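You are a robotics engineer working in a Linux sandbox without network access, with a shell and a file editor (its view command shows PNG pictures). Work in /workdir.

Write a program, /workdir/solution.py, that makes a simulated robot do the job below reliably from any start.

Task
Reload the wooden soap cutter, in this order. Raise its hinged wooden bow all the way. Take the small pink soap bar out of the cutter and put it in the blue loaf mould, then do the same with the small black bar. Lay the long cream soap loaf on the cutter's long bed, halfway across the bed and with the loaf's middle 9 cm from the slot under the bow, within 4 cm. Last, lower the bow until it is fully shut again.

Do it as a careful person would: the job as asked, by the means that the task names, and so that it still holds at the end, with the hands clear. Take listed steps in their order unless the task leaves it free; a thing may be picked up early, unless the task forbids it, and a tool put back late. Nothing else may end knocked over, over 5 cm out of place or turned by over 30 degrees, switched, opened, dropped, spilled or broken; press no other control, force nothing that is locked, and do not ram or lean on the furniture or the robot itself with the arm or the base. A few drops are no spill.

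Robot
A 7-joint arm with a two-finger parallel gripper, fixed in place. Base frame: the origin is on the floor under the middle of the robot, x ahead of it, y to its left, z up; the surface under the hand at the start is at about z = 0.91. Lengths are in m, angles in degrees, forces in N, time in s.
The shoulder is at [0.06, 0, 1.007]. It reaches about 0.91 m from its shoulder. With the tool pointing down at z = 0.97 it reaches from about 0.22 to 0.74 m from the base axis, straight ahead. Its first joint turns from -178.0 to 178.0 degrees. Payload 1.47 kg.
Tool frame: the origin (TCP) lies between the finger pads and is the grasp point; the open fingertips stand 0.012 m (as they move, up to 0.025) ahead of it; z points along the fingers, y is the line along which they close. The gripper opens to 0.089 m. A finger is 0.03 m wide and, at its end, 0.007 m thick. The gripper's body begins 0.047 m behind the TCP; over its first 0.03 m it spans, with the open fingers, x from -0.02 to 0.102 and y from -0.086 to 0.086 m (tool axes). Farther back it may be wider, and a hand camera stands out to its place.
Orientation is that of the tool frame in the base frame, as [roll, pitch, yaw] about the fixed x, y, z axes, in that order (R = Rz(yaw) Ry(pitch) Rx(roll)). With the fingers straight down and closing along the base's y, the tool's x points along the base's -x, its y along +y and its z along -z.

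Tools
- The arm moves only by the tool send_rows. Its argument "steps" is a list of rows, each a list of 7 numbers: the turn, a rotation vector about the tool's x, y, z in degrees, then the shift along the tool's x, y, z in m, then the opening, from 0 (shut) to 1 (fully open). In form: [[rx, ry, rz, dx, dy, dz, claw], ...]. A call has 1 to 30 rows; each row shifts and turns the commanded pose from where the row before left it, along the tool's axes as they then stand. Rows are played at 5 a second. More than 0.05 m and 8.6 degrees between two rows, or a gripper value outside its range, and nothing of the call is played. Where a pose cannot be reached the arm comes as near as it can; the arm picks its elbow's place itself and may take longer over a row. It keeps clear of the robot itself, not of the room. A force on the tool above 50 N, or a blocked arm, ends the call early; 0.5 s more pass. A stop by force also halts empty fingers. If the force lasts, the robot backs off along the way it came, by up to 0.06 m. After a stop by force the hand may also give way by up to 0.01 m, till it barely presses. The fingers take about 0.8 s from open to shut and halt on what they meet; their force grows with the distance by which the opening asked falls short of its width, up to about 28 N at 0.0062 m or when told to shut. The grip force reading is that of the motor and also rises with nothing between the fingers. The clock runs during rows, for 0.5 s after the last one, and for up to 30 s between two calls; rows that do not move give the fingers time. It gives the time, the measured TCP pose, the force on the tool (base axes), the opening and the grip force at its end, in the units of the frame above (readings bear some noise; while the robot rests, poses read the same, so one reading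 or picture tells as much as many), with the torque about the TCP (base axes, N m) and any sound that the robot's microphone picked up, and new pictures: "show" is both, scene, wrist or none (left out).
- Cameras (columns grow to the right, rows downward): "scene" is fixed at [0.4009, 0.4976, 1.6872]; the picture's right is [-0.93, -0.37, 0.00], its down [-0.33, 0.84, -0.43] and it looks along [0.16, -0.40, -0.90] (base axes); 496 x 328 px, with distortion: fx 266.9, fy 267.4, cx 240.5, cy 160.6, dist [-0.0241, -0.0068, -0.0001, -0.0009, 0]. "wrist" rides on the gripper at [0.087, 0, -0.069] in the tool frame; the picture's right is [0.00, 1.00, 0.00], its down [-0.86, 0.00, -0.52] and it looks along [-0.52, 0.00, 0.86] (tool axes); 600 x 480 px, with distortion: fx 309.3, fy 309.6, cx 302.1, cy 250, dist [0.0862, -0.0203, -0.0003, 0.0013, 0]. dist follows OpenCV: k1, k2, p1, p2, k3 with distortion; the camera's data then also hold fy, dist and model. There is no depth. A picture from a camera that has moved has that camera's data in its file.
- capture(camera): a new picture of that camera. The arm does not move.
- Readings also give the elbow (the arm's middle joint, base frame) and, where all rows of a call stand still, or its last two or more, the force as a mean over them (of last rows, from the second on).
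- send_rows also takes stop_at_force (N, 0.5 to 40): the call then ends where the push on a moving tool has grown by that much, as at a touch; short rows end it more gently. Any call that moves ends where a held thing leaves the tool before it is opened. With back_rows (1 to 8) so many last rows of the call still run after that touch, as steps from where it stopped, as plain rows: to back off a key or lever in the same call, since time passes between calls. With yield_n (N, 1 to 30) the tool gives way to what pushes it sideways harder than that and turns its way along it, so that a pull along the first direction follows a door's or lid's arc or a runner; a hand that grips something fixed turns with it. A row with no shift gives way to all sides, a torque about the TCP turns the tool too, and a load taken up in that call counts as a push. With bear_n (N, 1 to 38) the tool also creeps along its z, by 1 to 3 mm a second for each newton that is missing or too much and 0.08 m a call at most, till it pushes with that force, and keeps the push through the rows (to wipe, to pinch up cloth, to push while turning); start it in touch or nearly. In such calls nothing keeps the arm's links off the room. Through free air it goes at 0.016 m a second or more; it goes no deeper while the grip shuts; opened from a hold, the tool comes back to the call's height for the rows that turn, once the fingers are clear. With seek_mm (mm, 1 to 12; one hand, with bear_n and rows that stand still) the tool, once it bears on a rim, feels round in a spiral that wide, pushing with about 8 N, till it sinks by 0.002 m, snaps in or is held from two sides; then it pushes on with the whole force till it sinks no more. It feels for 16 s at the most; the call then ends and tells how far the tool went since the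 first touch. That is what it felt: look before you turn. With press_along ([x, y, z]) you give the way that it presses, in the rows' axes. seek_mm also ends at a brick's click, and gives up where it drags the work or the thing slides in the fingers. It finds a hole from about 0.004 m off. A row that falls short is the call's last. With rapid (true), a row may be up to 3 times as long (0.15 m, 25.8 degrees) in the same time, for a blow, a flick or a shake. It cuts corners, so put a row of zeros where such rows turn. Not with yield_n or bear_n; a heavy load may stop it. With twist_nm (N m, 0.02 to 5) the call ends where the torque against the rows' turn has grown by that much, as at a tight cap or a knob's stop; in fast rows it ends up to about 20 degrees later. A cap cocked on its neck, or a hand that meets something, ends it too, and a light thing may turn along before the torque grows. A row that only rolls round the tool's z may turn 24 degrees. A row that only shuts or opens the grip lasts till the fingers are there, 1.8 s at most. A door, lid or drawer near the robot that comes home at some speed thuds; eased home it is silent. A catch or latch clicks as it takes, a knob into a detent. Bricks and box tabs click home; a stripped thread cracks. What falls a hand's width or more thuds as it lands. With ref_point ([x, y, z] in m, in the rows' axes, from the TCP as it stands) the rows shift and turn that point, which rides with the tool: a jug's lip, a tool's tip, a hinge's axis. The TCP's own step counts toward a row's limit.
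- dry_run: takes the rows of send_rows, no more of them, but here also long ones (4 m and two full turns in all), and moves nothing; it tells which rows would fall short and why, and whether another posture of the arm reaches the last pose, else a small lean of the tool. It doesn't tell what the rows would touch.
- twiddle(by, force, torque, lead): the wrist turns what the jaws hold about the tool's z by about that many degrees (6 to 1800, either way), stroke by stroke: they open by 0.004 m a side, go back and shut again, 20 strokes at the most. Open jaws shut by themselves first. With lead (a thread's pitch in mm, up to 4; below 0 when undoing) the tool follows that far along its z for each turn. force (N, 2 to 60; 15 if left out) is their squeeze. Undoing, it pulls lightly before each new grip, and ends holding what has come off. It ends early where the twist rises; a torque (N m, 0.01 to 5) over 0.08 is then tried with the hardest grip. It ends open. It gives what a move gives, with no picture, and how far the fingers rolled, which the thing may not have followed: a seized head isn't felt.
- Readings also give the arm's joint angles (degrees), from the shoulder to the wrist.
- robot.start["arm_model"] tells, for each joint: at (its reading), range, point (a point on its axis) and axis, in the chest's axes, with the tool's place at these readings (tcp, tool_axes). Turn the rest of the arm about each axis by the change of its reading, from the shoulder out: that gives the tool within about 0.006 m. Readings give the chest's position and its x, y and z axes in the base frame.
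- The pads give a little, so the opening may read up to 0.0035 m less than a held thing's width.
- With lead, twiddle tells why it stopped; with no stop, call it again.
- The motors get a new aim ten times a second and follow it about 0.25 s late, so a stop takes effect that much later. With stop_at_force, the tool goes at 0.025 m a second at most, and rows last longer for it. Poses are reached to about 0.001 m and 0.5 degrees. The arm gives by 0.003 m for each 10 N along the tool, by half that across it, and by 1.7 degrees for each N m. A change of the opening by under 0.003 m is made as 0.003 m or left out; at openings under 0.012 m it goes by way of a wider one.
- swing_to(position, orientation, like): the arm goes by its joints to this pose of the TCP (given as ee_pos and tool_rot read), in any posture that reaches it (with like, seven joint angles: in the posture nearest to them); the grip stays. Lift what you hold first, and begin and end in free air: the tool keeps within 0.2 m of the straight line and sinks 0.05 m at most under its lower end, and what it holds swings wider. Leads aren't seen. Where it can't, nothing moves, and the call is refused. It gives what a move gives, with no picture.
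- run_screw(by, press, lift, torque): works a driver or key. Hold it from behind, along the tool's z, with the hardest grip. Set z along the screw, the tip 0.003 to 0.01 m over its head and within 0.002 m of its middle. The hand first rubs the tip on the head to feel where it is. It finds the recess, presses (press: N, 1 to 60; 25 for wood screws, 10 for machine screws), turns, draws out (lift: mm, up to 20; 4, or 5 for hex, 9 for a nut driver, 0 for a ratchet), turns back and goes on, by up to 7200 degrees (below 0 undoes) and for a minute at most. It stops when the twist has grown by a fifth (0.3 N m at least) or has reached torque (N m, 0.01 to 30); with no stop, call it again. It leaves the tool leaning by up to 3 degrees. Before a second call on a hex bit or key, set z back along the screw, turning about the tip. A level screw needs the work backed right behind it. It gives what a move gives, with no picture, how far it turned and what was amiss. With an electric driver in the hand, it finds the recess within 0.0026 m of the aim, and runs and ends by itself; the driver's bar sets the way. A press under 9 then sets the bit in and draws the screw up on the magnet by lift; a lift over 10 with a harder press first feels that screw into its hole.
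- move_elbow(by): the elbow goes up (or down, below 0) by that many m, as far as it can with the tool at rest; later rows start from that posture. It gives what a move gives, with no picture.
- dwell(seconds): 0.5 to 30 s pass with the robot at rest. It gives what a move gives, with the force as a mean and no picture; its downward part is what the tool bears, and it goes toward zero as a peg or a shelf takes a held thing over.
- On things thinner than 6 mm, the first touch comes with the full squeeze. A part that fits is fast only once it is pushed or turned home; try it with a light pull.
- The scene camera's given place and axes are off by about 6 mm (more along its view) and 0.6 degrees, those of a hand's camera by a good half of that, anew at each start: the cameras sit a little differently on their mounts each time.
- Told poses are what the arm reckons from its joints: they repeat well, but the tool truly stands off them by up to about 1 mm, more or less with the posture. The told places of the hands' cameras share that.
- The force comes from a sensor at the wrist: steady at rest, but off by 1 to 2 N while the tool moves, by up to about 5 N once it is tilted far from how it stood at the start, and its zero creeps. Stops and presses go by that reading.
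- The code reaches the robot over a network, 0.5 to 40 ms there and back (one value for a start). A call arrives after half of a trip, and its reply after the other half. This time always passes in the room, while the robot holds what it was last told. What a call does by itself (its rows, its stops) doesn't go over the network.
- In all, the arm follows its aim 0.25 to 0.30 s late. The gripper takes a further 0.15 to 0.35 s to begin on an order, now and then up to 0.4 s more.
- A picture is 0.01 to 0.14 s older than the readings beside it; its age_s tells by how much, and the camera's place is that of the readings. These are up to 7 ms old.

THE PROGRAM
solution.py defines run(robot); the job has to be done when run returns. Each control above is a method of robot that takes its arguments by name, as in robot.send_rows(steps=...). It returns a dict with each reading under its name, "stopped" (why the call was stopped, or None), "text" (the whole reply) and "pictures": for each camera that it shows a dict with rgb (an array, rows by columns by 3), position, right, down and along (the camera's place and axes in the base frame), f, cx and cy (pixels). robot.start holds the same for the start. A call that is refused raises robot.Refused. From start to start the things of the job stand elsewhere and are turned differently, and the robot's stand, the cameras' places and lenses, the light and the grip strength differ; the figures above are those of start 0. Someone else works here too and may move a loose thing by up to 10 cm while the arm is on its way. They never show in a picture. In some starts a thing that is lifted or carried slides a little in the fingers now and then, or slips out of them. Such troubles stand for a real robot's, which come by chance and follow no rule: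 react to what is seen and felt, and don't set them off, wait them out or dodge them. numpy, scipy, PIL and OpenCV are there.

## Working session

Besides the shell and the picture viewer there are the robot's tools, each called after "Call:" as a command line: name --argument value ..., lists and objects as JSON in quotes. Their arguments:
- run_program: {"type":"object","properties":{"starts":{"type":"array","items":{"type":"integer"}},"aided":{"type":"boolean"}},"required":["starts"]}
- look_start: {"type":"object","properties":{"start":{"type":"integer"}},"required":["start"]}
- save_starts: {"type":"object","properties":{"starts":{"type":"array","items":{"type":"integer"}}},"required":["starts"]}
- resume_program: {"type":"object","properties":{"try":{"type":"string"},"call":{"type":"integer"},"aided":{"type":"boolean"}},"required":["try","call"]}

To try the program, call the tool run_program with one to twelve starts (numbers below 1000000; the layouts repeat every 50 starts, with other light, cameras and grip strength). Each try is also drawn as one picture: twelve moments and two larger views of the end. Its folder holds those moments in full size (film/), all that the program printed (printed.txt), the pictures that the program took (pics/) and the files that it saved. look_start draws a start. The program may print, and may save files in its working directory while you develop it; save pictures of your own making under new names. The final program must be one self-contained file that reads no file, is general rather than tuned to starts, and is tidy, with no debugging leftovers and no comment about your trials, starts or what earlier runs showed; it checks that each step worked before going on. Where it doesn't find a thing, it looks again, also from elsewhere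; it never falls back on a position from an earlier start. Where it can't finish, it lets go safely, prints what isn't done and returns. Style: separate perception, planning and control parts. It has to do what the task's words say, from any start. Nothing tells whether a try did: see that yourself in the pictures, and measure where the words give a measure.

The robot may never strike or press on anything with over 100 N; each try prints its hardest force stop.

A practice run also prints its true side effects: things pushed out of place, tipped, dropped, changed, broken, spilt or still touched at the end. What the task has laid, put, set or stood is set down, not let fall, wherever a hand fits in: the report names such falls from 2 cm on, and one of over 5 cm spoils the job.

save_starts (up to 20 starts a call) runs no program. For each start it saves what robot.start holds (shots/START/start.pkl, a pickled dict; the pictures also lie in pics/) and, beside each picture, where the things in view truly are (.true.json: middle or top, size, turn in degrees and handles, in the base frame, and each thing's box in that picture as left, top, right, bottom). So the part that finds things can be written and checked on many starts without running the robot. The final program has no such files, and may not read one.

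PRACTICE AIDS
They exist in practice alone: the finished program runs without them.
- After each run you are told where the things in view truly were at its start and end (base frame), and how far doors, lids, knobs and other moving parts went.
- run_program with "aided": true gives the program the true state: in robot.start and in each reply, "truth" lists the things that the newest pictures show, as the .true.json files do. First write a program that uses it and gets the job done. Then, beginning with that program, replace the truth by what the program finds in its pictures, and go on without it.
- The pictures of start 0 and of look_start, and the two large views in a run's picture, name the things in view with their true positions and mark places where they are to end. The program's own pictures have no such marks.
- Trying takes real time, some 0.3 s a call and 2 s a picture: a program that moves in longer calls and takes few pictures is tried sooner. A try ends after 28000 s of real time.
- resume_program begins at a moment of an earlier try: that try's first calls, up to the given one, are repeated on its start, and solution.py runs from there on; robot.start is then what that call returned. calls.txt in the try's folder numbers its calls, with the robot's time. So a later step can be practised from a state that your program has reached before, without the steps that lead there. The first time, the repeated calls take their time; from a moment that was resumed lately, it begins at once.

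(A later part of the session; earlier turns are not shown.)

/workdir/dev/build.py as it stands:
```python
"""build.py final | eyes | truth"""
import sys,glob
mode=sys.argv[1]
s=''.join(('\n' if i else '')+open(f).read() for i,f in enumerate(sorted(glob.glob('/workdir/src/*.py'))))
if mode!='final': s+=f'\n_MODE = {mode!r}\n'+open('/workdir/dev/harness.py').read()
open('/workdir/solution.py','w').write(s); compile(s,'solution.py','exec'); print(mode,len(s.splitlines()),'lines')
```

Call:
run_program --starts '[200,203,208,211,215,219,223,224]' --aided true

```text
start 200: the program ran to its end; ended at 349 s after 162 calls; force stops 0; side effects: none; picture: runs/025_start200/film.png
truly, at the start (base frame, m): cutter bow middle [0.499, -0.015, 1.029], turned to -0.0 degrees (shut 0.0, open 68.0); pink clay soap bar middle [0.484, 0.042, 0.985], turned 180.0 degrees; silicone loaf mould middle [0.579, 0.395, 0.945], turned -27.0 degrees; charcoal soap bar middle [0.484, 0.122, 0.985], turned 180.0 degrees; oat soap loaf middle [0.364, 0.355, 0.939], turned -118.0 degrees; soap cutter bed top [0.484, 0.042, 0.956], turned -90.0 degrees; wing nut middle [0.503, -0.1, 0.964], turned to 0.0 degrees (shut 0.0, open 360.0); wooden soap cutter middle [0.495, 0.058, 0.968], turned -90.0 degrees
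truly, at the end (base frame, m): cutter bow middle [0.499, -0.015, 1.029], turned to -0.0 degrees (shut 0.0, open 68.0); pink clay soap bar middle [0.612, 0.381, 0.944], turned -117.0 degrees; silicone loaf mould middle [0.577, 0.396, 0.945], turned -27.0 degrees; charcoal soap bar middle [0.546, 0.415, 0.944], turned -118.0 degrees; oat soap loaf middle [0.492, 0.08, 0.985], turned -90.0 degrees; soap cutter bed top [0.484, 0.042, 0.956], turned -90.0 degrees; wooden soap cutter middle [0.495, 0.058, 0.968], turned -90.0 degrees; wing nut middle [0.503, -0.1, 0.964], turned to 0.0 degrees (shut 0.0, open 360.0); lid middle [0.75, 0.18, 1.177], turned -90.0 degrees; distilled water bottle cap middle [0.75, 0.04, 1.075], turned -90.0 degrees; sunflower oil bottle middle [0.75, 0.18, 1.046], turned -90.0 degrees; distilled water bottle middle [0.75, 0.04, 0.995], turned -90.0 degrees; caustic soda tub cap middle [0.74, -0.1, 0.99], turned -90.0 degrees; lid middle [0.75, 0.32, 1.191], turned -90.0 degrees; caustic soda tub middle [0.74, -0.1, 0.952], turned -90.0 degrees
truly, parts that move: cutter bow turns from 0 (shut) to 68 (open) degrees: -0 at the start, -0 to 68 on the way, -0 at the end; wing nut turns from 0 (shut) to 360 (open) degrees: 0 at the start, 0 to 0 on the way, 0 at the end; tap lever turns from 0 (shut) to 40 (open) degrees: -0 at the start, -0 to -0 on the way, -0 at the end; tap spout turns from 0 (shut) to 60 (open) degrees: 0 at the start, 0 to 0 on the way, 0 at the end; dial turns from 0 (shut) to 355 (open) degrees: 0 at the start, 0 to 0 on the way, 0 at the end
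[98] Trying again: the loaf is not where it was.
[162] The cutter is reloaded.

start 203: the program ran to its end; ended at 356 s after 159 calls; force stops 0; side effects: none; picture: runs/025_start203/film.png
truly, at the start (base frame, m): cutter bow middle [0.499, 0.056, 1.029], turned to -0.0 degrees (shut 0.0, open 68.0); pink clay soap bar middle [0.484, 0.113, 0.985], turned 180.0 degrees; silicone loaf mould middle [0.602, 0.455, 0.947], turned 73.0 degrees; charcoal soap bar middle [0.484, 0.193, 0.985], turned 180.0 degrees; oat soap loaf middle [0.325, 0.451, 0.941], turned 78.0 degrees; soap cutter bed top [0.484, 0.113, 0.956], turned -90.0 degrees
truly, at the end (base frame, m): cutter bow middle [0.499, 0.057, 1.029], turned to -0.0 degrees (shut 0.0, open 68.0); pink clay soap bar middle [0.612, 0.493, 0.946], turned 166.0 degrees; silicone loaf mould middle [0.603, 0.457, 0.947], turned 73.0 degrees; charcoal soap bar middle [0.596, 0.422, 0.945], turned -20.0 degrees; oat soap loaf middle [0.495, 0.152, 0.985], turned 90.0 degrees; soap cutter bed top [0.484, 0.113, 0.956], turned -90.0 degrees; wooden soap cutter middle [0.495, 0.129, 0.968], turned -90.0 degrees; wing nut middle [0.503, -0.029, 0.964], turned to 0.0 degrees (shut 0.0, open 360.0); lid middle [0.75, 0.23, 1.177], turned -90.0 degrees; distilled water bottle cap middle [0.75, 0.09, 1.075], turned -90.0 degrees; sunflower oil bottle middle [0.75, 0.23, 1.046], turned -90.0 degrees; distilled water bottle middle [0.75, 0.09, 0.995], turned -90.0 degrees; lid middle [0.75, 0.37, 1.191], turned -90.0 degrees; caustic soda tub cap middle [0.74, -0.05, 0.99], turned -90.0 degrees; olive oil bottle middle [0.75, 0.37, 1.054], turned -90.0 degrees; caustic soda tub middle [0.74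, -0.05, 0.952], turned -90.0 degrees
truly, parts that move: cutter bow turns from 0 (shut) to 68 (open) degrees: -0 at the start, -0 to 68 on the way, -0 at the end; wing nut turns from 0 (shut) to 360 (open) degrees: 0 at the start, 0 to 0 on the way, 0 at the end; tap lever turns from 0 (shut) to 40 (open) degrees: -0 at the start, -0 to -0 on the way, -0 at the end; tap spout turns from 0 (shut) to 60 (open) degrees: 0 at the start, 0 to 0 on the way, 0 at the end; dial turns from 0 (shut) to 355 (open) degrees: 0 at the start, 0 to 0 on the way, 0 at the end
[71] Trying again: the black bar is not where it was.
[159] The cutter is reloaded.

start 208: the program ran to its end; ended at 328 s after 150 calls; force stops 0; side effects: none; picture: runs/025_start208/film.png
truly, at the start (base frame, m): cutter bow middle [0.371, 0.358, 1.029], turned to -0.0 degrees (shut 0.0, open 68.0); pink clay soap bar middle [0.321, 0.388, 0.985], turned -135.0 degrees; silicone loaf mould middle [0.194, 0.717, 0.945], turned -121.0 degrees; charcoal soap bar middle [0.264, 0.444, 0.985], turned -135.0 degrees; oat soap loaf middle [0.043, 0.538, 0.939], turned 6.0 degrees; soap cutter bed top [0.321, 0.388, 0.956], turned -45.0 degrees; wooden soap cutter middle [0.317, 0.407, 0.968], turned -45.0 degrees; wing nut middle [0.435, 0.301, 0.964], turned to 0.0 degrees (shut 0.0, open 360.0)
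truly, at the end (base frame, m): cutter bow middle [0.372, 0.358, 1.029], turned to -0.0 degrees (shut 0.0, open 68.0); pink clay soap bar middle [0.215, 0.749, 0.944], turned -31.0 degrees; silicone loaf mould middle [0.194, 0.717, 0.945], turned -121.0 degrees; charcoal soap bar middle [0.18, 0.689, 0.944], turned -34.0 degrees; oat soap loaf middle [0.301, 0.422, 0.985], turned 135.0 degrees; wooden soap cutter middle [0.317, 0.406, 0.968], turned -45.0 degrees; wing nut middle [0.435, 0.301, 0.964], turned to 0.0 degrees (shut 0.0, open 360.0); caustic soda tub cap middle [0.594, 0.523, 0.99], turned -45.0 degrees; caustic soda tub middle [0.594, 0.523, 0.952], turned -45.0 degrees
truly, parts that move: cutter bow turns from 0 (shut) to 68 (open) degrees: -0 at the start, -0 to 68 on the way, -0 at the end; wing nut turns from 0 (shut) to 360 (open) degrees: 0 at the start, 0 to 0 on the way, 0 at the end; dial turns from 0 (shut) to 355 (open) degrees: 0 at the start, 0 to 0 on the way, 0 at the end
[150] The cutter is reloaded.

start 211: the program ran to its end; ended at 328 s after 151 calls; force stops 0; side effects: none; picture: runs/025_start211/film.png
truly, at the start (base frame, m): cutter bow middle [0.548, -0.01, 1.029], turned to -0.0 degrees (shut 0.0, open 68.0); pink clay soap bar middle [0.533, 0.047, 0.985], turned 180.0 degrees; silicone loaf mould middle [0.585, 0.399, 0.945], turned -67.0 degrees; charcoal soap bar middle [0.533, 0.127, 0.985], turned 180.0 degrees; oat soap loaf middle [0.371, 0.44, 0.939], turned -84.0 degrees; soap cutter bed top [0.533, 0.047, 0.956], turned -90.0 degrees; wing nut middle [0.552, -0.095, 0.964], turned to 0.0 degrees (shut 0.0, open 360.0); wooden soap cutter middle [0.544, 0.063, 0.968], turned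 -90.0 degrees
truly, at the end (base frame, m): cutter bow middle [0.55, -0.009, 1.029], turned to -0.0 degrees (shut 0.0, open 68.0); pink clay soap bar middle [0.574, 0.434, 0.944], turned -157.0 degrees; silicone loaf mould middle [0.585, 0.398, 0.945], turned -67.0 degrees; charcoal soap bar middle [0.597, 0.364, 0.944], turned -157.0 degrees; oat soap loaf middle [0.544, 0.087, 0.985], turned -90.0 degrees; soap cutter bed top [0.534, 0.047, 0.956], turned -90.0 degrees; wooden soap cutter middle [0.545, 0.064, 0.968], turned -90.0 degrees; distilled water bottle cap middle [0.75, 0.09, 1.075], turned -90.0 degrees; wing nut middle [0.554, -0.095, 0.964], turned to 0.0 degrees (shut 0.0, open 360.0); lid middle [0.75, 0.23, 1.177], turned -90.0 degrees; distilled water bottle middle [0.75, 0.09, 0.995], turned -90.0 degrees; caustic soda tub cap middle [0.74, -0.05, 0.99], turned -90.0 degrees; sunflower oil bottle middle [0.75, 0.23, 1.046], turned -90.0 degrees; caustic soda tub middle [0.74, -0.05, 0.952], turned -90.0 degrees; lid middle [0.75, 0.37, 1.191], turned -90.0 degrees; olive oil bottle middle [0.75, 0.37, 1.054], turned -90.0 degrees
truly, parts that move: cutter bow turns from 0 (shut) to 68 (open) degrees: -0 at the start, -0 to 68 on the way, -0 at the end; wing nut turns from 0 (shut) to 360 (open) degrees: 0 at the start, 0 to 0 on the way, 0 at the end; tap lever turns from 0 (shut) to 40 (open) degrees: -0 at the start, -0 to -0 on the way, -0 at the end; dial turns from 0 (shut) to 355 (open) degrees: 0 at the start, 0 to 0 on the way, 0 at the end; tap spout turns from 0 (shut) to 60 (open) degrees: 0 at the start, 0 to 0 on the way, 0 at the end
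[151] The cutter is reloaded.

start 215: the program ran to its end; ended at 337 s after 159 calls; force stops 0; side effects: none; picture: runs/025_start215/film.png
truly, at the start (base frame, m): cutter bow middle [0.441, -0.015, 1.029], turned to -0.0 degrees (shut 0.0, open 68.0); pink clay soap bar middle [0.427, 0.044, 0.985], turned 180.0 degrees; silicone loaf mould middle [0.467, 0.37, 0.945], turned -33.0 degrees; charcoal soap bar middle [0.427, 0.125, 0.985], turned -180.0 degrees; oat soap loaf middle [0.272, 0.3, 0.939], turned -90.0 degrees; soap cutter bed top [0.425, 0.041, 0.956], turned -89.0 degrees; wooden soap cutter middle [0.435, 0.058, 0.968], turned -89.0 degrees
truly, at the end (base frame, m): cutter bow middle [0.442, -0.015, 1.029], turned to -0.0 degrees (shut 0.0, open 68.0); pink clay soap bar middle [0.499, 0.355, 0.944], turned -123.0 degrees; silicone loaf mould middle [0.467, 0.37, 0.945], turned -33.0 degrees; charcoal soap bar middle [0.439, 0.391, 0.944], turned -123.0 degrees; oat soap loaf middle [0.435, 0.081, 0.985], turned -88.0 degrees; wooden soap cutter middle [0.436, 0.058, 0.968], turned -89.0 degrees; wing nut middle [0.447, -0.1, 0.964], turned to 0.0 degrees (shut 0.0, open 360.0); distilled water bottle cap middle [0.75, 0.09, 1.075], turned -90.0 degrees; lid middle [0.75, 0.23, 1.177], turned -90.0 degrees; caustic soda tub cap middle [0.74, -0.05, 0.99], turned -90.0 degrees; distilled water bottle middle [0.75, 0.09, 0.995], turned -90.0 degrees
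truly, parts that move: cutter bow turns from 0 (shut) to 68 (open) degrees: -0 at the start, -0 to 68 on the way, -0 at the end; wing nut turns from 0 (shut) to 360 (open) degrees: 0 at the start, 0 to 0 on the way, 0 at the end; dial turns from 0 (shut) to 355 (open) degrees: 0 at the start, 0 to 0 on the way, 0 at the end
[94] Trying again: the loaf is not where it was.
[159] The cutter is reloaded.

start 219: the program ran to its end; ended at 322 s after 146 calls; force stops 0; side effects: none; picture: runs/025_start219/film.png
truly, at the start (base frame, m): cutter bow middle [0.549, 0.073, 1.029], turned to -0.0 degrees (shut 0.0, open 68.0); pink clay soap bar middle [0.534, 0.13, 0.985], turned 180.0 degrees; silicone loaf mould middle [0.542, 0.429, 0.947], turned -157.0 degrees; charcoal soap bar middle [0.534, 0.21, 0.985], turned 180.0 degrees; oat soap loaf middle [0.335, 0.364, 0.939], turned -91.0 degrees; soap cutter bed top [0.534, 0.13, 0.956], turned -90.0 degrees; wooden soap cutter middle [0.545, 0.146, 0.968], turned -90.0 degrees; wing nut middle [0.553, -0.012, 0.964], turned to 0.0 degrees (shut 0.0, open 360.0)
truly, at the end (base frame, m): cutter bow middle [0.55, 0.073, 1.029], turned to -0.0 degrees (shut 0.0, open 68.0); pink clay soap bar middle [0.577, 0.445, 0.946], turned -69.0 degrees; silicone loaf mould middle [0.542, 0.429, 0.947], turned -157.0 degrees; charcoal soap bar middle [0.513, 0.415, 0.945], turned 112.0 degrees; oat soap loaf middle [0.545, 0.17, 0.985], turned -90.0 degrees; soap cutter bed top [0.535, 0.13, 0.956], turned -90.0 degrees; wooden soap cutter middle [0.545, 0.146, 0.968], turned -90.0 degrees; wing nut middle [0.555, -0.012, 0.964], turned to 0.0 degrees (shut 0.0, open 360.0); lid middle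 [0.8, 0.18, 1.177], turned -90.0 degrees; distilled water bottle cap middle [0.8, 0.04, 1.075], turned -90.0 degrees; lid middle [0.8, 0.32, 1.191], turned -90.0 degrees; sunflower oil bottle middle [0.8, 0.18, 1.046], turned -90.0 degrees; distilled water bottle middle [0.8, 0.04, 0.995], turned -90.0 degrees; olive oil bottle middle [0.8, 0.32, 1.054], turned -90.0 degrees; caustic soda tub cap middle [0.79, -0.1, 0.99], turned -90.0 degrees
truly, parts that move: cutter bow turns from 0 (shut) to 68 (open) degrees: -0 at the start, -0 to 68 on the way, -0 at the end; wing nut turns from 0 (shut) to 360 (open) degrees: 0 at the start, 0 to 0 on the way, 0 at the end; tap spout turns from 0 (shut) to 60 (open) degrees: 0 at the start, 0 to 0 on the way, 0 at the end; dial turns from 0 (shut) to 355 (open) degrees: 0 at the start, 0 to 0 on the way, 0 at the end; tap lever turns from 0 (shut) to 40 (open) degrees: -0 at the start, -0 to -0 on the way, -0 at the end
[146] The cutter is reloaded.

start 223: the program ran to its end; ended at 344 s after 155 calls; force stops 0; side effects: none; picture: runs/025_start223/film.png
truly, at the start (base frame, m): cutter bow middle [0.549, 0.038, 1.029], turned to -0.0 degrees (shut 0.0, open 68.0); pink clay soap bar middle [0.534, 0.094, 0.985], turned -180.0 degrees; silicone loaf mould middle [0.479, 0.433, 0.945], turned 120.0 degrees; charcoal soap bar middle [0.534, 0.174, 0.985], turned -180.0 degrees; oat soap loaf middle [0.329, 0.502, 0.939], turned -83.0 degrees; soap cutter bed top [0.534, 0.094, 0.956], turned -90.0 degrees; wooden soap cutter middle [0.545, 0.11, 0.968], turned -90.0 degrees; wing nut middle [0.553, -0.048, 0.964], turned to 0.0 degrees (shut 0.0, open 360.0)
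truly, at the end (base frame, m): cutter bow middle [0.549, 0.038, 1.029], turned to -0.0 degrees (shut 0.0, open 68.0); pink clay soap bar middle [0.465, 0.465, 0.944], turned -149.0 degrees; silicone loaf mould middle [0.479, 0.433, 0.945], turned 120.0 degrees; charcoal soap bar middle [0.5, 0.404, 0.944], turned -151.0 degrees; oat soap loaf middle [0.543, 0.135, 0.985], turned -90.0 degrees; soap cutter bed top [0.534, 0.095, 0.956], turned -90.0 degrees; wooden soap cutter middle [0.545, 0.111, 0.968], turned -90.0 degrees; wing nut middle [0.552, -0.047, 0.964], turned to 0.0 degrees (shut 0.0, open 360.0); lid middle [0.8, 0.23, 1.177], turned -90.0 degrees; distilled water bottle cap middle [0.8, 0.09, 1.075], turned -90.0 degrees; sunflower oil bottle middle [0.8, 0.23, 1.046], turned -90.0 degrees; distilled water bottle middle [0.8, 0.09, 0.995], turned -90.0 degrees; caustic soda tub cap middle [0.79, -0.05, 0.99], turned -90.0 degrees; lid middle [0.8, 0.37, 1.191], turned -90.0 degrees; caustic soda tub middle [0.79, -0.05, 0.952], turned -90.0 degrees
truly, parts that move: cutter bow turns from 0 (shut) to 68 (open) degrees: -0 at the start, -0 to 68 on the way, -0 at the end; wing nut turns from 0 (shut) to 360 (open) degrees: 0 at the start, 0 to 0 on the way, 0 at the end; dial turns from 0 (shut) to 355 (open) degrees: 0 at the start, 0 to 0 on the way, 0 at the end
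[92] Trying again: the loaf is not where it was.
[155] The cutter is reloaded.

start 224: the program ran to its end; ended at 336 s after 149 calls; force stops 0; side effects: none; picture: runs/025_start224/film.png
truly, at the start (base frame, m): cutter bow middle [0.654, -0.06, 1.029], turned to -0.0 degrees (shut 0.0, open 68.0); pink clay soap bar middle [0.639, -0.003, 0.985], turned 180.0 degrees; silicone loaf mould middle [0.694, 0.389, 0.945], turned -73.0 degrees; charcoal soap bar middle [0.639, 0.077, 0.985], turned 180.0 degrees; oat soap loaf middle [0.38, 0.326, 0.939], turned -73.0 degrees; soap cutter bed top [0.639, -0.003, 0.956], turned -90.0 degrees; wing nut middle [0.658, -0.145, 0.964], turned to 0.0 degrees (shut 0.0, open 360.0); wooden soap cutter middle [0.65, 0.013, 0.968], turned -90.0 degrees
truly, at the end (base frame, m): cutter bow middle [0.655, -0.059, 1.029], turned to -0.0 degrees (shut 0.0, open 68.0); pink clay soap bar middle [0.685, 0.425, 0.944], turned -163.0 degrees; silicone loaf mould middle [0.694, 0.389, 0.945], turned -73.0 degrees; charcoal soap bar middle [0.708, 0.357, 0.944], turned -163.0 degrees; oat soap loaf middle [0.651, 0.038, 0.985], turned 90.0 degrees; soap cutter bed top [0.64, -0.003, 0.956], turned -90.0 degrees; wooden soap cutter middle [0.65, 0.013, 0.968], turned -90.0 degrees; distilled water bottle cap middle [0.85, 0.04, 1.075], turned -90.0 degrees; wing nut middle [0.659, -0.145, 0.964], turned to 0.0 degrees (shut 0.0, open 360.0); lid middle [0.85, 0.18, 1.177], turned -90.0 degrees; distilled water bottle middle [0.85, 0.04, 0.995], turned -90.0 degrees; caustic soda tub cap middle [0.84, -0.1, 0.99], turned -90.0 degrees; sunflower oil bottle middle [0.85, 0.18, 1.046], turned -90.0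 degrees; caustic soda tub middle [0.84, -0.1, 0.952], turned -90.0 degrees; lid middle [0.85, 0.32, 1.191], turned -90.0 degrees; olive oil bottle middle [0.85, 0.32, 1.054], turned -90.0 degrees
truly, parts that move: cutter bow turns from 0 (shut) to 68 (open) degrees: -0 at the start, -0 to 68 on the way, -0 at the end; wing nut turns from 0 (shut) to 360 (open) degrees: 0 at the start, 0 to 0 on the way, 0 at the end; tap lever turns from 0 (shut) to 40 (open) degrees: -0 at the start, -0 to -0 on the way, -0 at the end; tap spout turns from 0 (shut) to 60 (open) degrees: 0 at the start, 0 to 0 on the way, 0 at the end; dial turns from 0 (shut) to 355 (open) degrees: 0 at the start, 0 to 0 on the way, 0 at the end
[149] The cutter is reloaded.
```

```bash
cd /workdir; grep -h "scene in set_down" runs/025*/trace.txt | cut -c1-140; python3 dev/build.py final; python3 -m pyflakes solution.py 2>&1 | head; grep -n -i -E "truth|debug|trial|start [0-9]|open\(|pickle|todo" solution.py; grep -n "#" solution.py | cut -c1-150
```

```text
    116 see scene in set_down want cutter: held err [-1.  0. -2.] bow 68.2/68.0 cpu 1.5
    113 see scene in set_down want cutter: held err [ 0. -0. -1.] bow 68.2/68.0 cpu 1.3
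    100 see scene in set_down want cutter: cutter[1 -0 -0 -0d] held err [ 0.  1. -1.] bow 67.8/68.0 cpu 0.7
    101 see scene in set_down want cutter: cutter[-1 -1 -1 -0d] held err [-0.  0. -1.] bow 68.1/68.0 cpu 1.2
    113 see scene in set_down want cutter: cutter[1 -1 0 1d] held err [ 0.  0. -0.] bow 67.8/68.0 cpu 1.2
    99 see scene in set_down want cutter: held err [-0.  0. -1.] bow 67.9/68.0 cpu 0.9
    110 see scene in set_down want cutter: held err [ 0.  0. -2.] bow 68.1/68.0 cpu 1.2
    102 see scene in set_down want cutter: held err [-0. -1. -2.] bow 68.2/68.0 cpu 1.4
final 1611 lines
python3.13: No module named pyflakes
14:# ======================================================================= geometry
136:# ========================================================= the shapes of the things
141:# Soap: half sizes about the middle.
146:# Cutter: the origin is on the counter under the hinge, x points from the bed's free
147:# edge to its fence, y from the slot along the long bed.
161:# Bow, about its hinge: top bar, rear post, front post; the wire runs between the posts.
170:# Mould: the origin is on the counter under its middle, y runs along it.
180:# Room, about the foot of the wall behind the hinge (x points into the wall): the wall,
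181:# its cupboard, the strip where bottles stand, which is low where the bow swings, and
182:# the end of the counter beyond the cutter, where an appliance stands.
193:# Robot.  The hand is given in the tool frame.
351:            return False  # in the middle of the mould, it leaves no room for the black bar
360:# ===================================================================== perception
361:# A thing is found by its colour, then its model is fitted to the edges in the picture.
367:# How freely a fit may shift (m) and turn (degrees) a thing, and turn the bow.
373:# The map of the counter, as seen from above.
832:# ======================================================================= planning
833:# Poses are chosen by their cost: about 1 for each wish that is just missed, and
834:# FORBIDDEN or more for a collision or a pose out of reach.
838:SAG = 0.025  # how far a load may slide down in the fingers between two pictures
1250:# ======================================================================== control
1326:# ======================================================================== the job
1342:    # ---------------------------------------------------------------- looking
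1380:    # ----------------------------------------------------------------- moving
1431:    # ---------------------------------------------------------------- the bow
1494:    # --------------------------------------------------------------- the soap
1547:            if name == LOAF:  # it fills the hand camera's view wherever the hand goes
1568:    # ---------------------------------------------------------- the whole job
```

Call:
run_program --starts '[40,41,42,43,44,45,46,47,48,49]'

```text
start 40: the program ran to its end; ended at 331 s after 146 calls; force stops 0; side effects: none; picture: runs/026_start40/film.png
truly, at the start (base frame, m): cutter bow middle [0.57, -0.01, 1.029], turned to -0.0 degrees (shut 0.0, open 68.0); pink clay soap bar middle [0.555, 0.047, 0.985], turned 180.0 degrees; silicone loaf mould middle [0.463, 0.458, 0.947], turned 113.0 degrees; charcoal soap bar middle [0.555, 0.127, 0.985], turned 180.0 degrees; oat soap loaf middle [0.255, 0.463, 0.939], turned -97.0 degrees; soap cutter bed top [0.555, 0.047, 0.956], turned -90.0 degrees; wooden soap cutter middle [0.566, 0.063, 0.968], turned -90.0 degrees; wing nut middle [0.574, -0.095, 0.964], turned to 0.0 degrees (shut 0.0, open 360.0); distilled water bottle cap middle [0.75, 0.09, 1.075], turned -90.0 degrees; lid middle [0.75, 0.23, 1.177], turned -90.0 degrees; caustic soda tub cap middle [0.74, -0.05, 0.99], turned -90.0 degrees
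truly, at the end (base frame, m): cutter bow middle [0.57, -0.009, 1.029], turned to -0.0 degrees (shut 0.0, open 68.0); pink clay soap bar middle [0.451, 0.492, 0.946], turned -158.0 degrees; silicone loaf mould middle [0.464, 0.458, 0.947], turned 113.0 degrees; charcoal soap bar middle [0.474, 0.425, 0.945], turned -157.0 degrees; oat soap loaf middle [0.566, 0.086, 0.985], turned -91.0 degrees; soap cutter bed top [0.555, 0.047, 0.956], turned -90.0 degrees; distilled water bottle cap middle [0.75, 0.09, 1.075], turned -90.0 degrees; wooden soap cutter middle [0.566, 0.064, 0.968], turned -90.0 degrees; lid middle [0.75, 0.23, 1.177], turned -90.0 degrees; wing nut middle [0.574, -0.095, 0.964], turned to 0.0 degrees (shut 0.0, open 360.0); caustic soda tub cap middle [0.74, -0.05, 0.99], turned -90.0 degrees; distilled water bottle middle [0.75, 0.09, 0.995], turned -90.0 degrees; sunflower oil bottle middle [0.75, 0.23, 1.046], turned -90.0 degrees; caustic soda tub middle [0.74, -0.05, 0.952], turned -90.0 degrees; lid middle [0.75, 0.37, 1.191], turned -90.0 degrees; olive oil bottle middle [0.75, 0.37, 1.054], turned -90.0 degrees
truly, parts that move: cutter bow turns from 0 (shut) to 68 (open) degrees: -0 at the start, -0 to 68 on the way, -0 at the end; wing nut turns from 0 (shut) to 360 (open) degrees: 0 at the start, 0 to 0 on the way, 0 at the end; dial turns from 0 (shut) to 355 (open) degrees: 0 at the start, 0 to 0 on the way, 0 at the end; tap lever turns from 0 (shut) to 40 (open) degrees: -0 at the start, -0 to -0 on the way, -0 at the end
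The cutter is reloaded.

start 41: the program ran to its end; ended at 319 s after 142 calls; force stops 0; side effects: none; picture: runs/026_start41/film.png
truly, at the start (base frame, m): cutter bow middle [0.604, 0.04, 1.029], turned to -0.0 degrees (shut 0.0, open 68.0); pink clay soap bar middle [0.589, 0.097, 0.985], turned 180.0 degrees; silicone loaf mould middle [0.573, 0.464, 0.945], turned 107.0 degrees; charcoal soap bar middle [0.589, 0.177, 0.985], turned 180.0 degrees; oat soap loaf middle [0.432, 0.438, 0.939], turned -64.0 degrees; soap cutter bed top [0.589, 0.097, 0.956], turned -90.0 degrees
truly, at the end (base frame, m): cutter bow middle [0.604, 0.041, 1.029], turned to -0.0 degrees (shut 0.0, open 68.0); pink clay soap bar middle [0.568, 0.499, 0.944], turned -163.0 degrees; silicone loaf mould middle [0.573, 0.464, 0.945], turned 107.0 degrees; charcoal soap bar middle [0.587, 0.43, 0.944], turned -163.0 degrees; oat soap loaf middle [0.599, 0.137, 0.985], turned 89.0 degrees; soap cutter bed top [0.589, 0.097, 0.956], turned -90.0 degrees; wooden soap cutter middle [0.6, 0.113, 0.968], turned -90.0 degrees; distilled water bottle cap middle [0.8, 0.14, 1.075], turned -90.0 degrees; wing nut middle [0.608, -0.045, 0.964], turned to 0.0 degrees (shut 0.0, open 360.0); lid middle [0.8, 0.28, 1.177], turned -90.0 degrees; caustic soda tub cap middle [0.79, 0.0, 0.99], turned -90.0 degrees; distilled water bottle middle [0.8, 0.14, 0.995], turned -90.0 degrees; sunflower oil bottle middle [0.8, 0.28, 1.046], turned -90.0 degrees; caustic soda tub middle [0.79, 0.0, 0.952], turned -90.0 degrees; lid middle [0.8, 0.42, 1.191], turned -90.0 degrees; olive oil bottle middle [0.8, 0.42, 1.054], turned -90.0 degrees
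truly, parts that move: cutter bow turns from 0 (shut) to 68 (open) degrees: -0 at the start, -0 to 68 on the way, -0 at the end; wing nut turns from 0 (shut) to 360 (open) degrees: 0 at the start, 0 to 0 on the way, 0 at the end; dial turns from 0 (shut) to 355 (open) degrees: 0 at the start, 0 to 0 on the way, 0 at the end
The cutter is reloaded.

start 42: the program ran to its end; ended at 358 s after 158 calls; force stops 0; side effects: none; picture: runs/026_start42/film.png
truly, at the start (base frame, m): cutter bow middle [0.499, 0.055, 1.029], turned to -0.0 degrees (shut 0.0, open 68.0); pink clay soap bar middle [0.484, 0.112, 0.985], turned 180.0 degrees; silicone loaf mould middle [0.464, 0.468, 0.945], turned 8.0 degrees; charcoal soap bar middle [0.484, 0.192, 0.985], turned 180.0 degrees; oat soap loaf middle [0.276, 0.453, 0.939], turned -71.0 degrees; soap cutter bed top [0.484, 0.112, 0.956], turned -90.0 degrees
truly, at the end (base frame, m): cutter bow middle [0.501, 0.056, 1.029], turned to -0.0 degrees (shut 0.0, open 68.0); pink clay soap bar middle [0.499, 0.477, 0.944], turned -82.0 degrees; silicone loaf mould middle [0.463, 0.468, 0.945], turned 8.0 degrees; charcoal soap bar middle [0.427, 0.471, 0.944], turned -83.0 degrees; oat soap loaf middle [0.496, 0.152, 0.985], turned 90.0 degrees; wooden soap cutter middle [0.496, 0.128, 0.968], turned -90.0 degrees; wing nut middle [0.505, -0.03, 0.964], turned to 0.0 degrees (shut 0.0, open 360.0); lid middle [0.75, 0.23, 1.177], turned -90.0 degrees; distilled water bottle cap middle [0.75, 0.09, 1.075], turned -90.0 degrees; sunflower oil bottle middle [0.75, 0.23, 1.046], turned -90.0 degrees; distilled water bottle middle [0.75, 0.09, 0.995], turned -90.0 degrees; lid middle [0.75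, 0.37, 1.191], turned -90.0 degrees; caustic soda tub cap middle [0.74, -0.05, 0.99], turned -90.0 degrees; caustic soda tub middle [0.74, -0.05, 0.952], turned -90.0 degrees; olive oil bottle middle [0.75, 0.37, 1.054], turned -90.0 degrees
truly, parts that move: cutter bow turns from 0 (shut) to 68 (open) degrees: -0 at the start, -0 to 68 on the way, -0 at the end; wing nut turns from 0 (shut) to 360 (open) degrees: 0 at the start, 0 to 0 on the way, 0 at the end; dial turns from 0 (shut) to 355 (open) degrees: 0 at the start, 0 to 0 on the way, 0 at the end
Trying again: the loaf is not where it was.
The cutter is reloaded.

start 43: the program ran to its end; ended at 336 s after 154 calls; force stops 0; side effects: none; picture: runs/026_start43/film.png
truly, at the start (base frame, m): cutter bow middle [0.376, 0.363, 1.029], turned to -0.0 degrees (shut 0.0, open 68.0); pink clay soap bar middle [0.326, 0.392, 0.985], turned -135.0 degrees; silicone loaf mould middle [0.061, 0.676, 0.945], turned 139.0 degrees; charcoal soap bar middle [0.269, 0.449, 0.985], turned -135.0 degrees; oat soap loaf middle [0.038, 0.462, 0.939], turned -45.0 degrees; soap cutter bed top [0.326, 0.392, 0.956], turned -45.0 degrees
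truly, at the end (base frame, m): cutter bow middle [0.377, 0.364, 1.029], turned to -0.0 degrees (shut 0.0, open 68.0); pink clay soap bar middle [0.034, 0.703, 0.944], turned -131.0 degrees; silicone loaf mould middle [0.06, 0.677, 0.945], turned 139.0 degrees; charcoal soap bar middle [0.084, 0.652, 0.944], turned -132.0 degrees; oat soap loaf middle [0.306, 0.426, 0.985], turned -45.0 degrees; wooden soap cutter middle [0.322, 0.412, 0.968], turned -45.0 degrees; wing nut middle [0.44, 0.306, 0.964], turned to 0.0 degrees (shut 0.0, open 360.0)
truly, parts that move: cutter bow turns from 0 (shut) to 68 (open) degrees: -0 at the start, -0 to 68 on the way, -0 at the end; wing nut turns from 0 (shut) to 360 (open) degrees: 0 at the start, 0 to 0 on the way, 0 at the end; dial turns from 0 (shut) to 355 (open) degrees: 0 at the start, 0 to 0 on the way, 0 at the end; tap spout turns from 0 (shut) to 60 (open) degrees: 0 at the start, 0 to 0 on the way, 0 at the end; tap lever turns from 0 (shut) to 40 (open) degrees: -0 at the start, -0 to -0 on the way, -0 at the end
Trying again: the loaf is not where it was.
The cutter is reloaded.

start 44: the program ran to its end; ended at 326 s after 156 calls; force stops 0; side effects: none; picture: runs/026_start44/film.png
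truly, at the start (base frame, m): cutter bow middle [0.43, -0.06, 1.029], turned to -0.0 degrees (shut 0.0, open 68.0); pink clay soap bar middle [0.415, -0.003, 0.985], turned 180.0 degrees; silicone loaf mould middle [0.406, 0.34, 0.945], turned -69.0 degrees; charcoal soap bar middle [0.415, 0.077, 0.985], turned 180.0 degrees; oat soap loaf middle [0.261, 0.25, 0.939], turned -90.0 degrees; soap cutter bed top [0.415, -0.003, 0.956], turned -90.0 degrees; wooden soap cutter middle [0.426, 0.013, 0.968], turned -90.0 degrees
truly, at the end (base frame, m): cutter bow middle [0.429, -0.059, 1.029], turned to -0.0 degrees (shut 0.0, open 68.0); pink clay soap bar middle [0.398, 0.375, 0.944], turned -159.0 degrees; silicone loaf mould middle [0.406, 0.341, 0.945], turned -69.0 degrees; charcoal soap bar middle [0.421, 0.309, 0.944], turned -159.0 degrees; oat soap loaf middle [0.425, 0.037, 0.985], turned -91.0 degrees; wooden soap cutter middle [0.425, 0.014, 0.968], turned -90.0 degrees; wing nut middle [0.433, -0.145, 0.964], turned to 0.0 degrees (shut 0.0, open 360.0); distilled water bottle cap middle [0.75, 0.04, 1.075], turned -90.0 degrees; lid middle [0.75, 0.18, 1.177], turned -90.0 degrees
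truly, parts that move: cutter bow turns from 0 (shut) to 68 (open) degrees: -0 at the start, -0 to 68 on the way, -0 at the end; wing nut turns from 0 (shut) to 360 (open) degrees: 0 at the start, 0 to 0 on the way, 0 at the end; dial turns from 0 (shut) to 355 (open) degrees: 0 at the start, 0 to 0 on the way, 0 at the end
The cutter is reloaded.

start 45: the program ran to its end; ended at 345 s after 162 calls; force stops 0; side effects: none; picture: runs/026_start45/film.png
truly, at the start (base frame, m): cutter bow middle [0.499, -0.093, 1.029], turned to -0.0 degrees (shut 0.0, open 68.0); pink clay soap bar middle [0.484, -0.036, 0.985], turned 180.0 degrees; silicone loaf mould middle [0.58, 0.294, 0.945], turned 156.0 degrees; charcoal soap bar middle [0.484, 0.044, 0.985], turned 180.0 degrees; oat soap loaf middle [0.284, 0.299, 0.939], turned 44.0 degrees; soap cutter bed top [0.484, -0.036, 0.956], turned -90.0 degrees; wing nut middle [0.503, -0.178, 0.964], turned to 0.0 degrees (shut 0.0, open 360.0)
truly, at the end (base frame, m): cutter bow middle [0.508, -0.093, 1.029], turned to -0.0 degrees (shut 0.0, open 68.0); pink clay soap bar middle [0.615, 0.283, 0.944], turned -114.0 degrees; silicone loaf mould middle [0.58, 0.294, 0.945], turned 156.0 degrees; charcoal soap bar middle [0.544, 0.301, 0.944], turned -115.0 degrees; oat soap loaf middle [0.502, 0.001, 0.985], turned 91.0 degrees; soap cutter bed top [0.492, -0.037, 0.956], turned -89.0 degrees; wooden soap cutter middle [0.502, -0.021, 0.968], turned -89.0 degrees; wing nut middle [0.513, -0.179, 0.964], turned to 0.0 degrees (shut 0.0, open 360.0); distilled water bottle cap middle [0.75, 0.04, 1.075], turned -90.0 degrees; lid middle [0.75, 0.18, 1.177], turned -90.0 degrees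; distilled water bottle middle [0.75, 0.04, 0.995], turned -90.0 degrees; caustic soda tub cap middle [0.759, -0.1, 0.99], turned -87.0 degrees; sunflower oil bottle middle [0.75, 0.18, 1.046], turned -90.0 degrees; caustic soda tub middle [0.759, -0.1, 0.952], turned -87.0 degrees
truly, parts that move: cutter bow turns from 0 (shut) to 68 (open) degrees: -0 at the start, -0 to 68 on the way, -0 at the end; wing nut turns from 0 (shut) to 360 (open) degrees: 0 at the start, 0 to 0 on the way, 0 at the end; dial turns from 0 (shut) to 355 (open) degrees: 0 at the start, 0 to 0 on the way, 0 at the end
The cutter is reloaded.

start 46: the program ran to its end; ended at 328 s after 146 calls; force stops 0; side effects: none; picture: runs/026_start46/film.png
truly, at the start (base frame, m): cutter bow middle [0.586, -0.01, 1.029], turned to -0.0 degrees (shut 0.0, open 68.0); pink clay soap bar middle [0.571, 0.047, 0.985], turned 180.0 degrees; silicone loaf mould middle [0.643, 0.446, 0.945], turned -118.0 degrees; charcoal soap bar middle [0.571, 0.127, 0.985], turned 180.0 degrees; oat soap loaf middle [0.304, 0.384, 0.939], turned -87.0 degrees; soap cutter bed top [0.571, 0.047, 0.956], turned -90.0 degrees; wing nut middle [0.59, -0.095, 0.964], turned to 0.0 degrees (shut 0.0, open 360.0); wooden soap cutter middle [0.582, 0.063, 0.968], turned -90.0 degrees; distilled water bottle cap middle [0.8, 0.09, 1.075], turned -90.0 degrees
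truly, at the end (base frame, m): cutter bow middle [0.585, -0.009, 1.029], turned to -0.0 degrees (shut 0.0, open 68.0); pink clay soap bar middle [0.662, 0.482, 0.944], turned 163.0 degrees; silicone loaf mould middle [0.643, 0.446, 0.945], turned -118.0 degrees; charcoal soap bar middle [0.631, 0.415, 0.944], turned 155.0 degrees; oat soap loaf middle [0.58, 0.084, 0.985], turned -91.0 degrees; soap cutter bed top [0.57, 0.047, 0.956], turned -90.0 degrees; wooden soap cutter middle [0.581, 0.063, 0.968], turned -90.0 degrees; wing nut middle [0.588, -0.095, 0.964], turned to 0.0 degrees (shut 0.0, open 360.0); distilled water bottle cap middle [0.8, 0.09, 1.075], turned -90.0 degrees; lid middle [0.8, 0.23, 1.177], turned -90.0 degrees; caustic soda tub cap middle [0.79, -0.05, 0.99], turned -90.0 degrees; distilled water bottle middle [0.8, 0.09, 0.995], turned -90.0 degrees; sunflower oil bottle middle [0.8, 0.23, 1.046], turned -90.0 degrees; caustic soda tub middle [0.79, -0.05, 0.952], turned -90.0 degrees; lid middle [0.8, 0.37, 1.191], turned -90.0 degrees
truly, parts that move: cutter bow turns from 0 (shut) to 68 (open) degrees: -0 at the start, -0 to 68 on the way, -0 at the end; wing nut turns from 0 (shut) to 360 (open) degrees: 0 at the start, 0 to 0 on the way, 0 at the end; tap lever turns from 0 (shut) to 40 (open) degrees: -0 at the start, -0 to -0 on the way, -0 at the end; tap spout turns from 0 (shut) to 60 (open) degrees: 0 at the start, 0 to 0 on the way, 0 at the end; dial turns from 0 (shut) to 355 (open) degrees: 0 at the start, 0 to 0 on the way, 0 at the end
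The cutter is reloaded.

start 47: the program ran to its end; ended at 407 s after 178 calls; force stops 0; side effects: none; picture: runs/026_start47/film.png
truly, at the start (base frame, m): cutter bow middle [0.338, 0.438, 1.029], turned to -0.0 degrees (shut 0.0, open 68.0); pink clay soap bar middle [0.288, 0.467, 0.985], turned -135.0 degrees; silicone loaf mould middle [0.071, 0.706, 0.946], turned -135.0 degrees; charcoal soap bar middle [0.231, 0.524, 0.985], turned -135.0 degrees; oat soap loaf middle [0.104, 0.334, 0.939], turned -58.0 degrees; soap cutter bed top [0.288, 0.467, 0.956], turned -45.0 degrees; wooden soap cutter middle [0.283, 0.487, 0.968], turned -45.0 degrees
truly, at the end (base frame, m): cutter bow middle [0.338, 0.438, 1.029], turned to -0.0 degrees (shut 0.0, open 68.0); pink clay soap bar middle [0.095, 0.733, 0.945], turned -47.0 degrees; silicone loaf mould middle [0.07, 0.705, 0.946], turned -135.0 degrees; charcoal soap bar middle [0.036, 0.687, 0.945], turned -46.0 degrees; oat soap loaf middle [0.267, 0.501, 0.985], turned 135.0 degrees; wooden soap cutter middle [0.283, 0.487, 0.968], turned -45.0 degrees; wing nut middle [0.401, 0.38, 0.964], turned to 0.0 degrees (shut 0.0, open 360.0); lid middle [0.438, 0.693, 1.177], turned -45.0 degrees; lid middle [0.339, 0.792, 1.191], turned -45.0 degrees; sunflower oil bottle middle [0.438, 0.693, 1.046], turned -45.0 degrees; distilled water bottle middle [0.537, 0.594, 0.995], turned -45.0 degrees; olive oil bottle middle [0.339, 0.792, 1.054], turned -45.0 degrees; caustic soda tub cap middle [0.629, 0.488, 0.99], turned -45.0 degrees
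truly, parts that move: cutter bow turns from 0 (shut) to 68 (open) degrees: -0 at the start, -0 to 68 on the way, -0 at the end; wing nut turns from 0 (shut) to 360 (open) degrees: 0 at the start, 0 to 0 on the way, 0 at the end; tap spout turns from 0 (shut) to 60 (open) degrees: 0 at the start, 0 to 0 on the way, 0 at the end; tap lever turns from 0 (shut) to 40 (open) degrees: -0 at the start, -0 to -0 on the way, -0 at the end; dial turns from 0 (shut) to 355 (open) degrees: 0 at the start, 0 to 0 on the way, 0 at the end
Trying again: the black bar met something on its way down.
Trying again: the black bar met something on its way down.
Trying again: the black bar met something on its way down.
Trying again: the black bar met something on its way down.
Trying again: the loaf is not where it was.
The cutter is reloaded.

start 48: the program ran to its end; ended at 310 s after 143 calls; force stops 0; side effects: none; picture: runs/026_start48/film.png
truly, at the start (base frame, m): cutter bow middle [0.445, 0.432, 1.029], turned to -0.0 degrees (shut 0.0, open 68.0); pink clay soap bar middle [0.394, 0.461, 0.985], turned -135.0 degrees; silicone loaf mould middle [0.132, 0.65, 0.945], turned -38.0 degrees; charcoal soap bar middle [0.338, 0.518, 0.985], turned -135.0 degrees; oat soap loaf middle [0.171, 0.361, 0.939], turned -52.0 degrees; soap cutter bed top [0.394, 0.461, 0.956], turned -45.0 degrees; wing nut middle [0.508, 0.374, 0.964], turned to 0.0 degrees (shut 0.0, open 360.0); wooden soap cutter middle [0.39, 0.48, 0.968], turned -45.0 degrees
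truly, at the end (base frame, m): cutter bow middle [0.445, 0.432, 1.029], turned to -0.0 degrees (shut 0.0, open 68.0); pink clay soap bar middle [0.107, 0.673, 0.944], turned -128.0 degrees; silicone loaf mould middle [0.132, 0.65, 0.945], turned -38.0 degrees; charcoal soap bar middle [0.163, 0.632, 0.944], turned -129.0 degrees; oat soap loaf middle [0.374, 0.496, 0.985], turned -45.0 degrees; distilled water bottle cap middle [0.502, 0.629, 1.075], turned -45.0 degrees; wooden soap cutter middle [0.39, 0.48, 0.968], turned -45.0 degrees; lid middle [0.403, 0.728, 1.177], turned -45.0 degrees; wing nut middle [0.508, 0.374, 0.964], turned to 0.0 degrees (shut 0.0, open 360.0); distilled water bottle middle [0.502, 0.629, 0.995], turned -45.0 degrees; caustic soda tub cap middle [0.594, 0.523, 0.99], turned -45.0 degrees; sunflower oil bottle middle [0.403, 0.728, 1.046], turned -45.0 degrees; caustic soda tub middle [0.594, 0.523, 0.952], turned -45.0 degrees; lid middle [0.304, 0.827, 1.191], turned -45.0 degrees; olive oil bottle middle [0.304, 0.827, 1.054], turned -45.0 degrees
truly, parts that move: cutter bow turns from 0 (shut) to 68 (open) degrees: -0 at the start, -0 to 68 on the way, -0 at the end; wing nut turns from 0 (shut) to 360 (open) degrees: 0 at the start, 0 to 0 on the way, 0 at the end; dial turns from 0 (shut) to 355 (open) degrees: 0 at the start, 0 to 0 on the way, 0 at the end; tap lever turns from 0 (shut) to 40 (open) degrees: -0 at the start, -0 to -0 on the way, -0 at the end
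The cutter is reloaded.

start 49: the program ran to its end; ended at 328 s after 145 calls; force stops 0; side effects: none; picture: runs/026_start49/film.png
truly, at the start (base frame, m): cutter bow middle [0.333, 0.515, 1.029], turned to -0.0 degrees (shut 0.0, open 68.0); pink clay soap bar middle [0.282, 0.544, 0.985], turned -135.0 degrees; silicone loaf mould middle [0.084, 0.832, 0.945], turned 46.0 degrees; charcoal soap bar middle [0.225, 0.6, 0.985], turned -135.0 degrees; oat soap loaf middle [-0.003, 0.535, 0.939], turned 169.0 degrees; soap cutter bed top [0.282, 0.544, 0.956], turned -45.0 degrees; wing nut middle [0.396, 0.457, 0.964], turned to 0.0 degrees (shut 0.0, open 360.0)
truly, at the end (base frame, m): cutter bow middle [0.333, 0.515, 1.029], turned to -0.0 degrees (shut 0.0, open 68.0); pink clay soap bar middle [0.099, 0.848, 0.944], turned -60.0 degrees; silicone loaf mould middle [0.084, 0.832, 0.945], turned 46.0 degrees; charcoal soap bar middle [0.056, 0.8, 0.944], turned -53.0 degrees; oat soap loaf middle [0.261, 0.579, 0.985], turned -46.0 degrees; wooden soap cutter middle [0.278, 0.563, 0.968], turned -45.0 degrees; wing nut middle [0.396, 0.457, 0.964], turned to 0.0 degrees (shut 0.0, open 360.0); lid middle [0.403, 0.799, 1.177], turned -45.0 degrees; distilled water bottle cap middle [0.505, 0.703, 1.075], turned -45.0 degrees; sunflower oil bottle middle [0.403, 0.799, 1.046], turned -45.0 degrees; distilled water bottle middle [0.505, 0.703, 0.995], turned -45.0 degrees; caustic soda tub cap middle [0.594, 0.594, 0.99], turned -45.0 degrees; olive oil bottle middle [0.304, 0.898, 1.054], turned -45.0 degrees; caustic soda tub middle [0.594, 0.594, 0.952], turned -45.0 degrees
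truly, parts that move: cutter bow turns from 0 (shut) to 68 (open) degrees: -0 at the start, -0 to 68 on the way, -0 at the end; wing nut turns from 0 (shut) to 360 (open) degrees: 0 at the start, 0 to 0 on the way, 0 at the end; dial turns from 0 (shut) to 355 (open) degrees: 0 at the start, 0 to 0 on the way, 0 at the end; tap lever turns from 0 (shut) to 40 (open) degrees: -0 at the start, -0 to -0 on the way, -0 at the end; tap spout turns from 0 (shut) to 60 (open) degrees: 0 at the start, 0 to 0 on the way, 0 at the end
The cutter is reloaded.
```

```bash
cd /workdir && ls -la solution.py && wc -l solution.py && python3 -m py_compile solution.py && echo ok && ls runs | tail -12 && ls runs/026_start45 runs/026_start47 && grep -nE "open\(|pickle|imwrite|\.save\(|truth|np\.load" solution.py | head
```

```text
-rw-r--r-- 1 agent agent 79040 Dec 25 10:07 solution.py
1611 solution.py
ok
025_start223
025_start224
026_start40
026_start41
026_start42
026_start43
026_start44
026_start45
026_start46
026_start47
026_start48
026_start49
runs/026_start45:
calls.txt
film
film.png
pics
printed.txt
solution.py

runs/026_start47:
calls.txt
film
film.png
pics
printed.txt
solution.py
```

```bash
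cd /workdir && for s in 40 41 42 43 44 45 46 47 48 49; do echo "== $s"; cat runs/026_start$s/printed.txt | tail -25; done
```

```text
== 40
The cutter is reloaded.
== 41
The cutter is reloaded.
== 42
Trying again: the loaf is not where it was.
The cutter is reloaded.
== 43
Trying again: the loaf is not where it was.
The cutter is reloaded.
== 44
The cutter is reloaded.
== 45
The cutter is reloaded.
== 46
The cutter is reloaded.
== 47
Trying again: the black bar met something on its way down.
Trying again: the black bar met something on its way down.
Trying again: the black bar met something on its way down.
Trying again: the black bar met something on its way down.
Trying again: the loaf is not where it was.
The cutter is reloaded.
== 48
The cutter is reloaded.
== 49
The cutter is reloaded.
```

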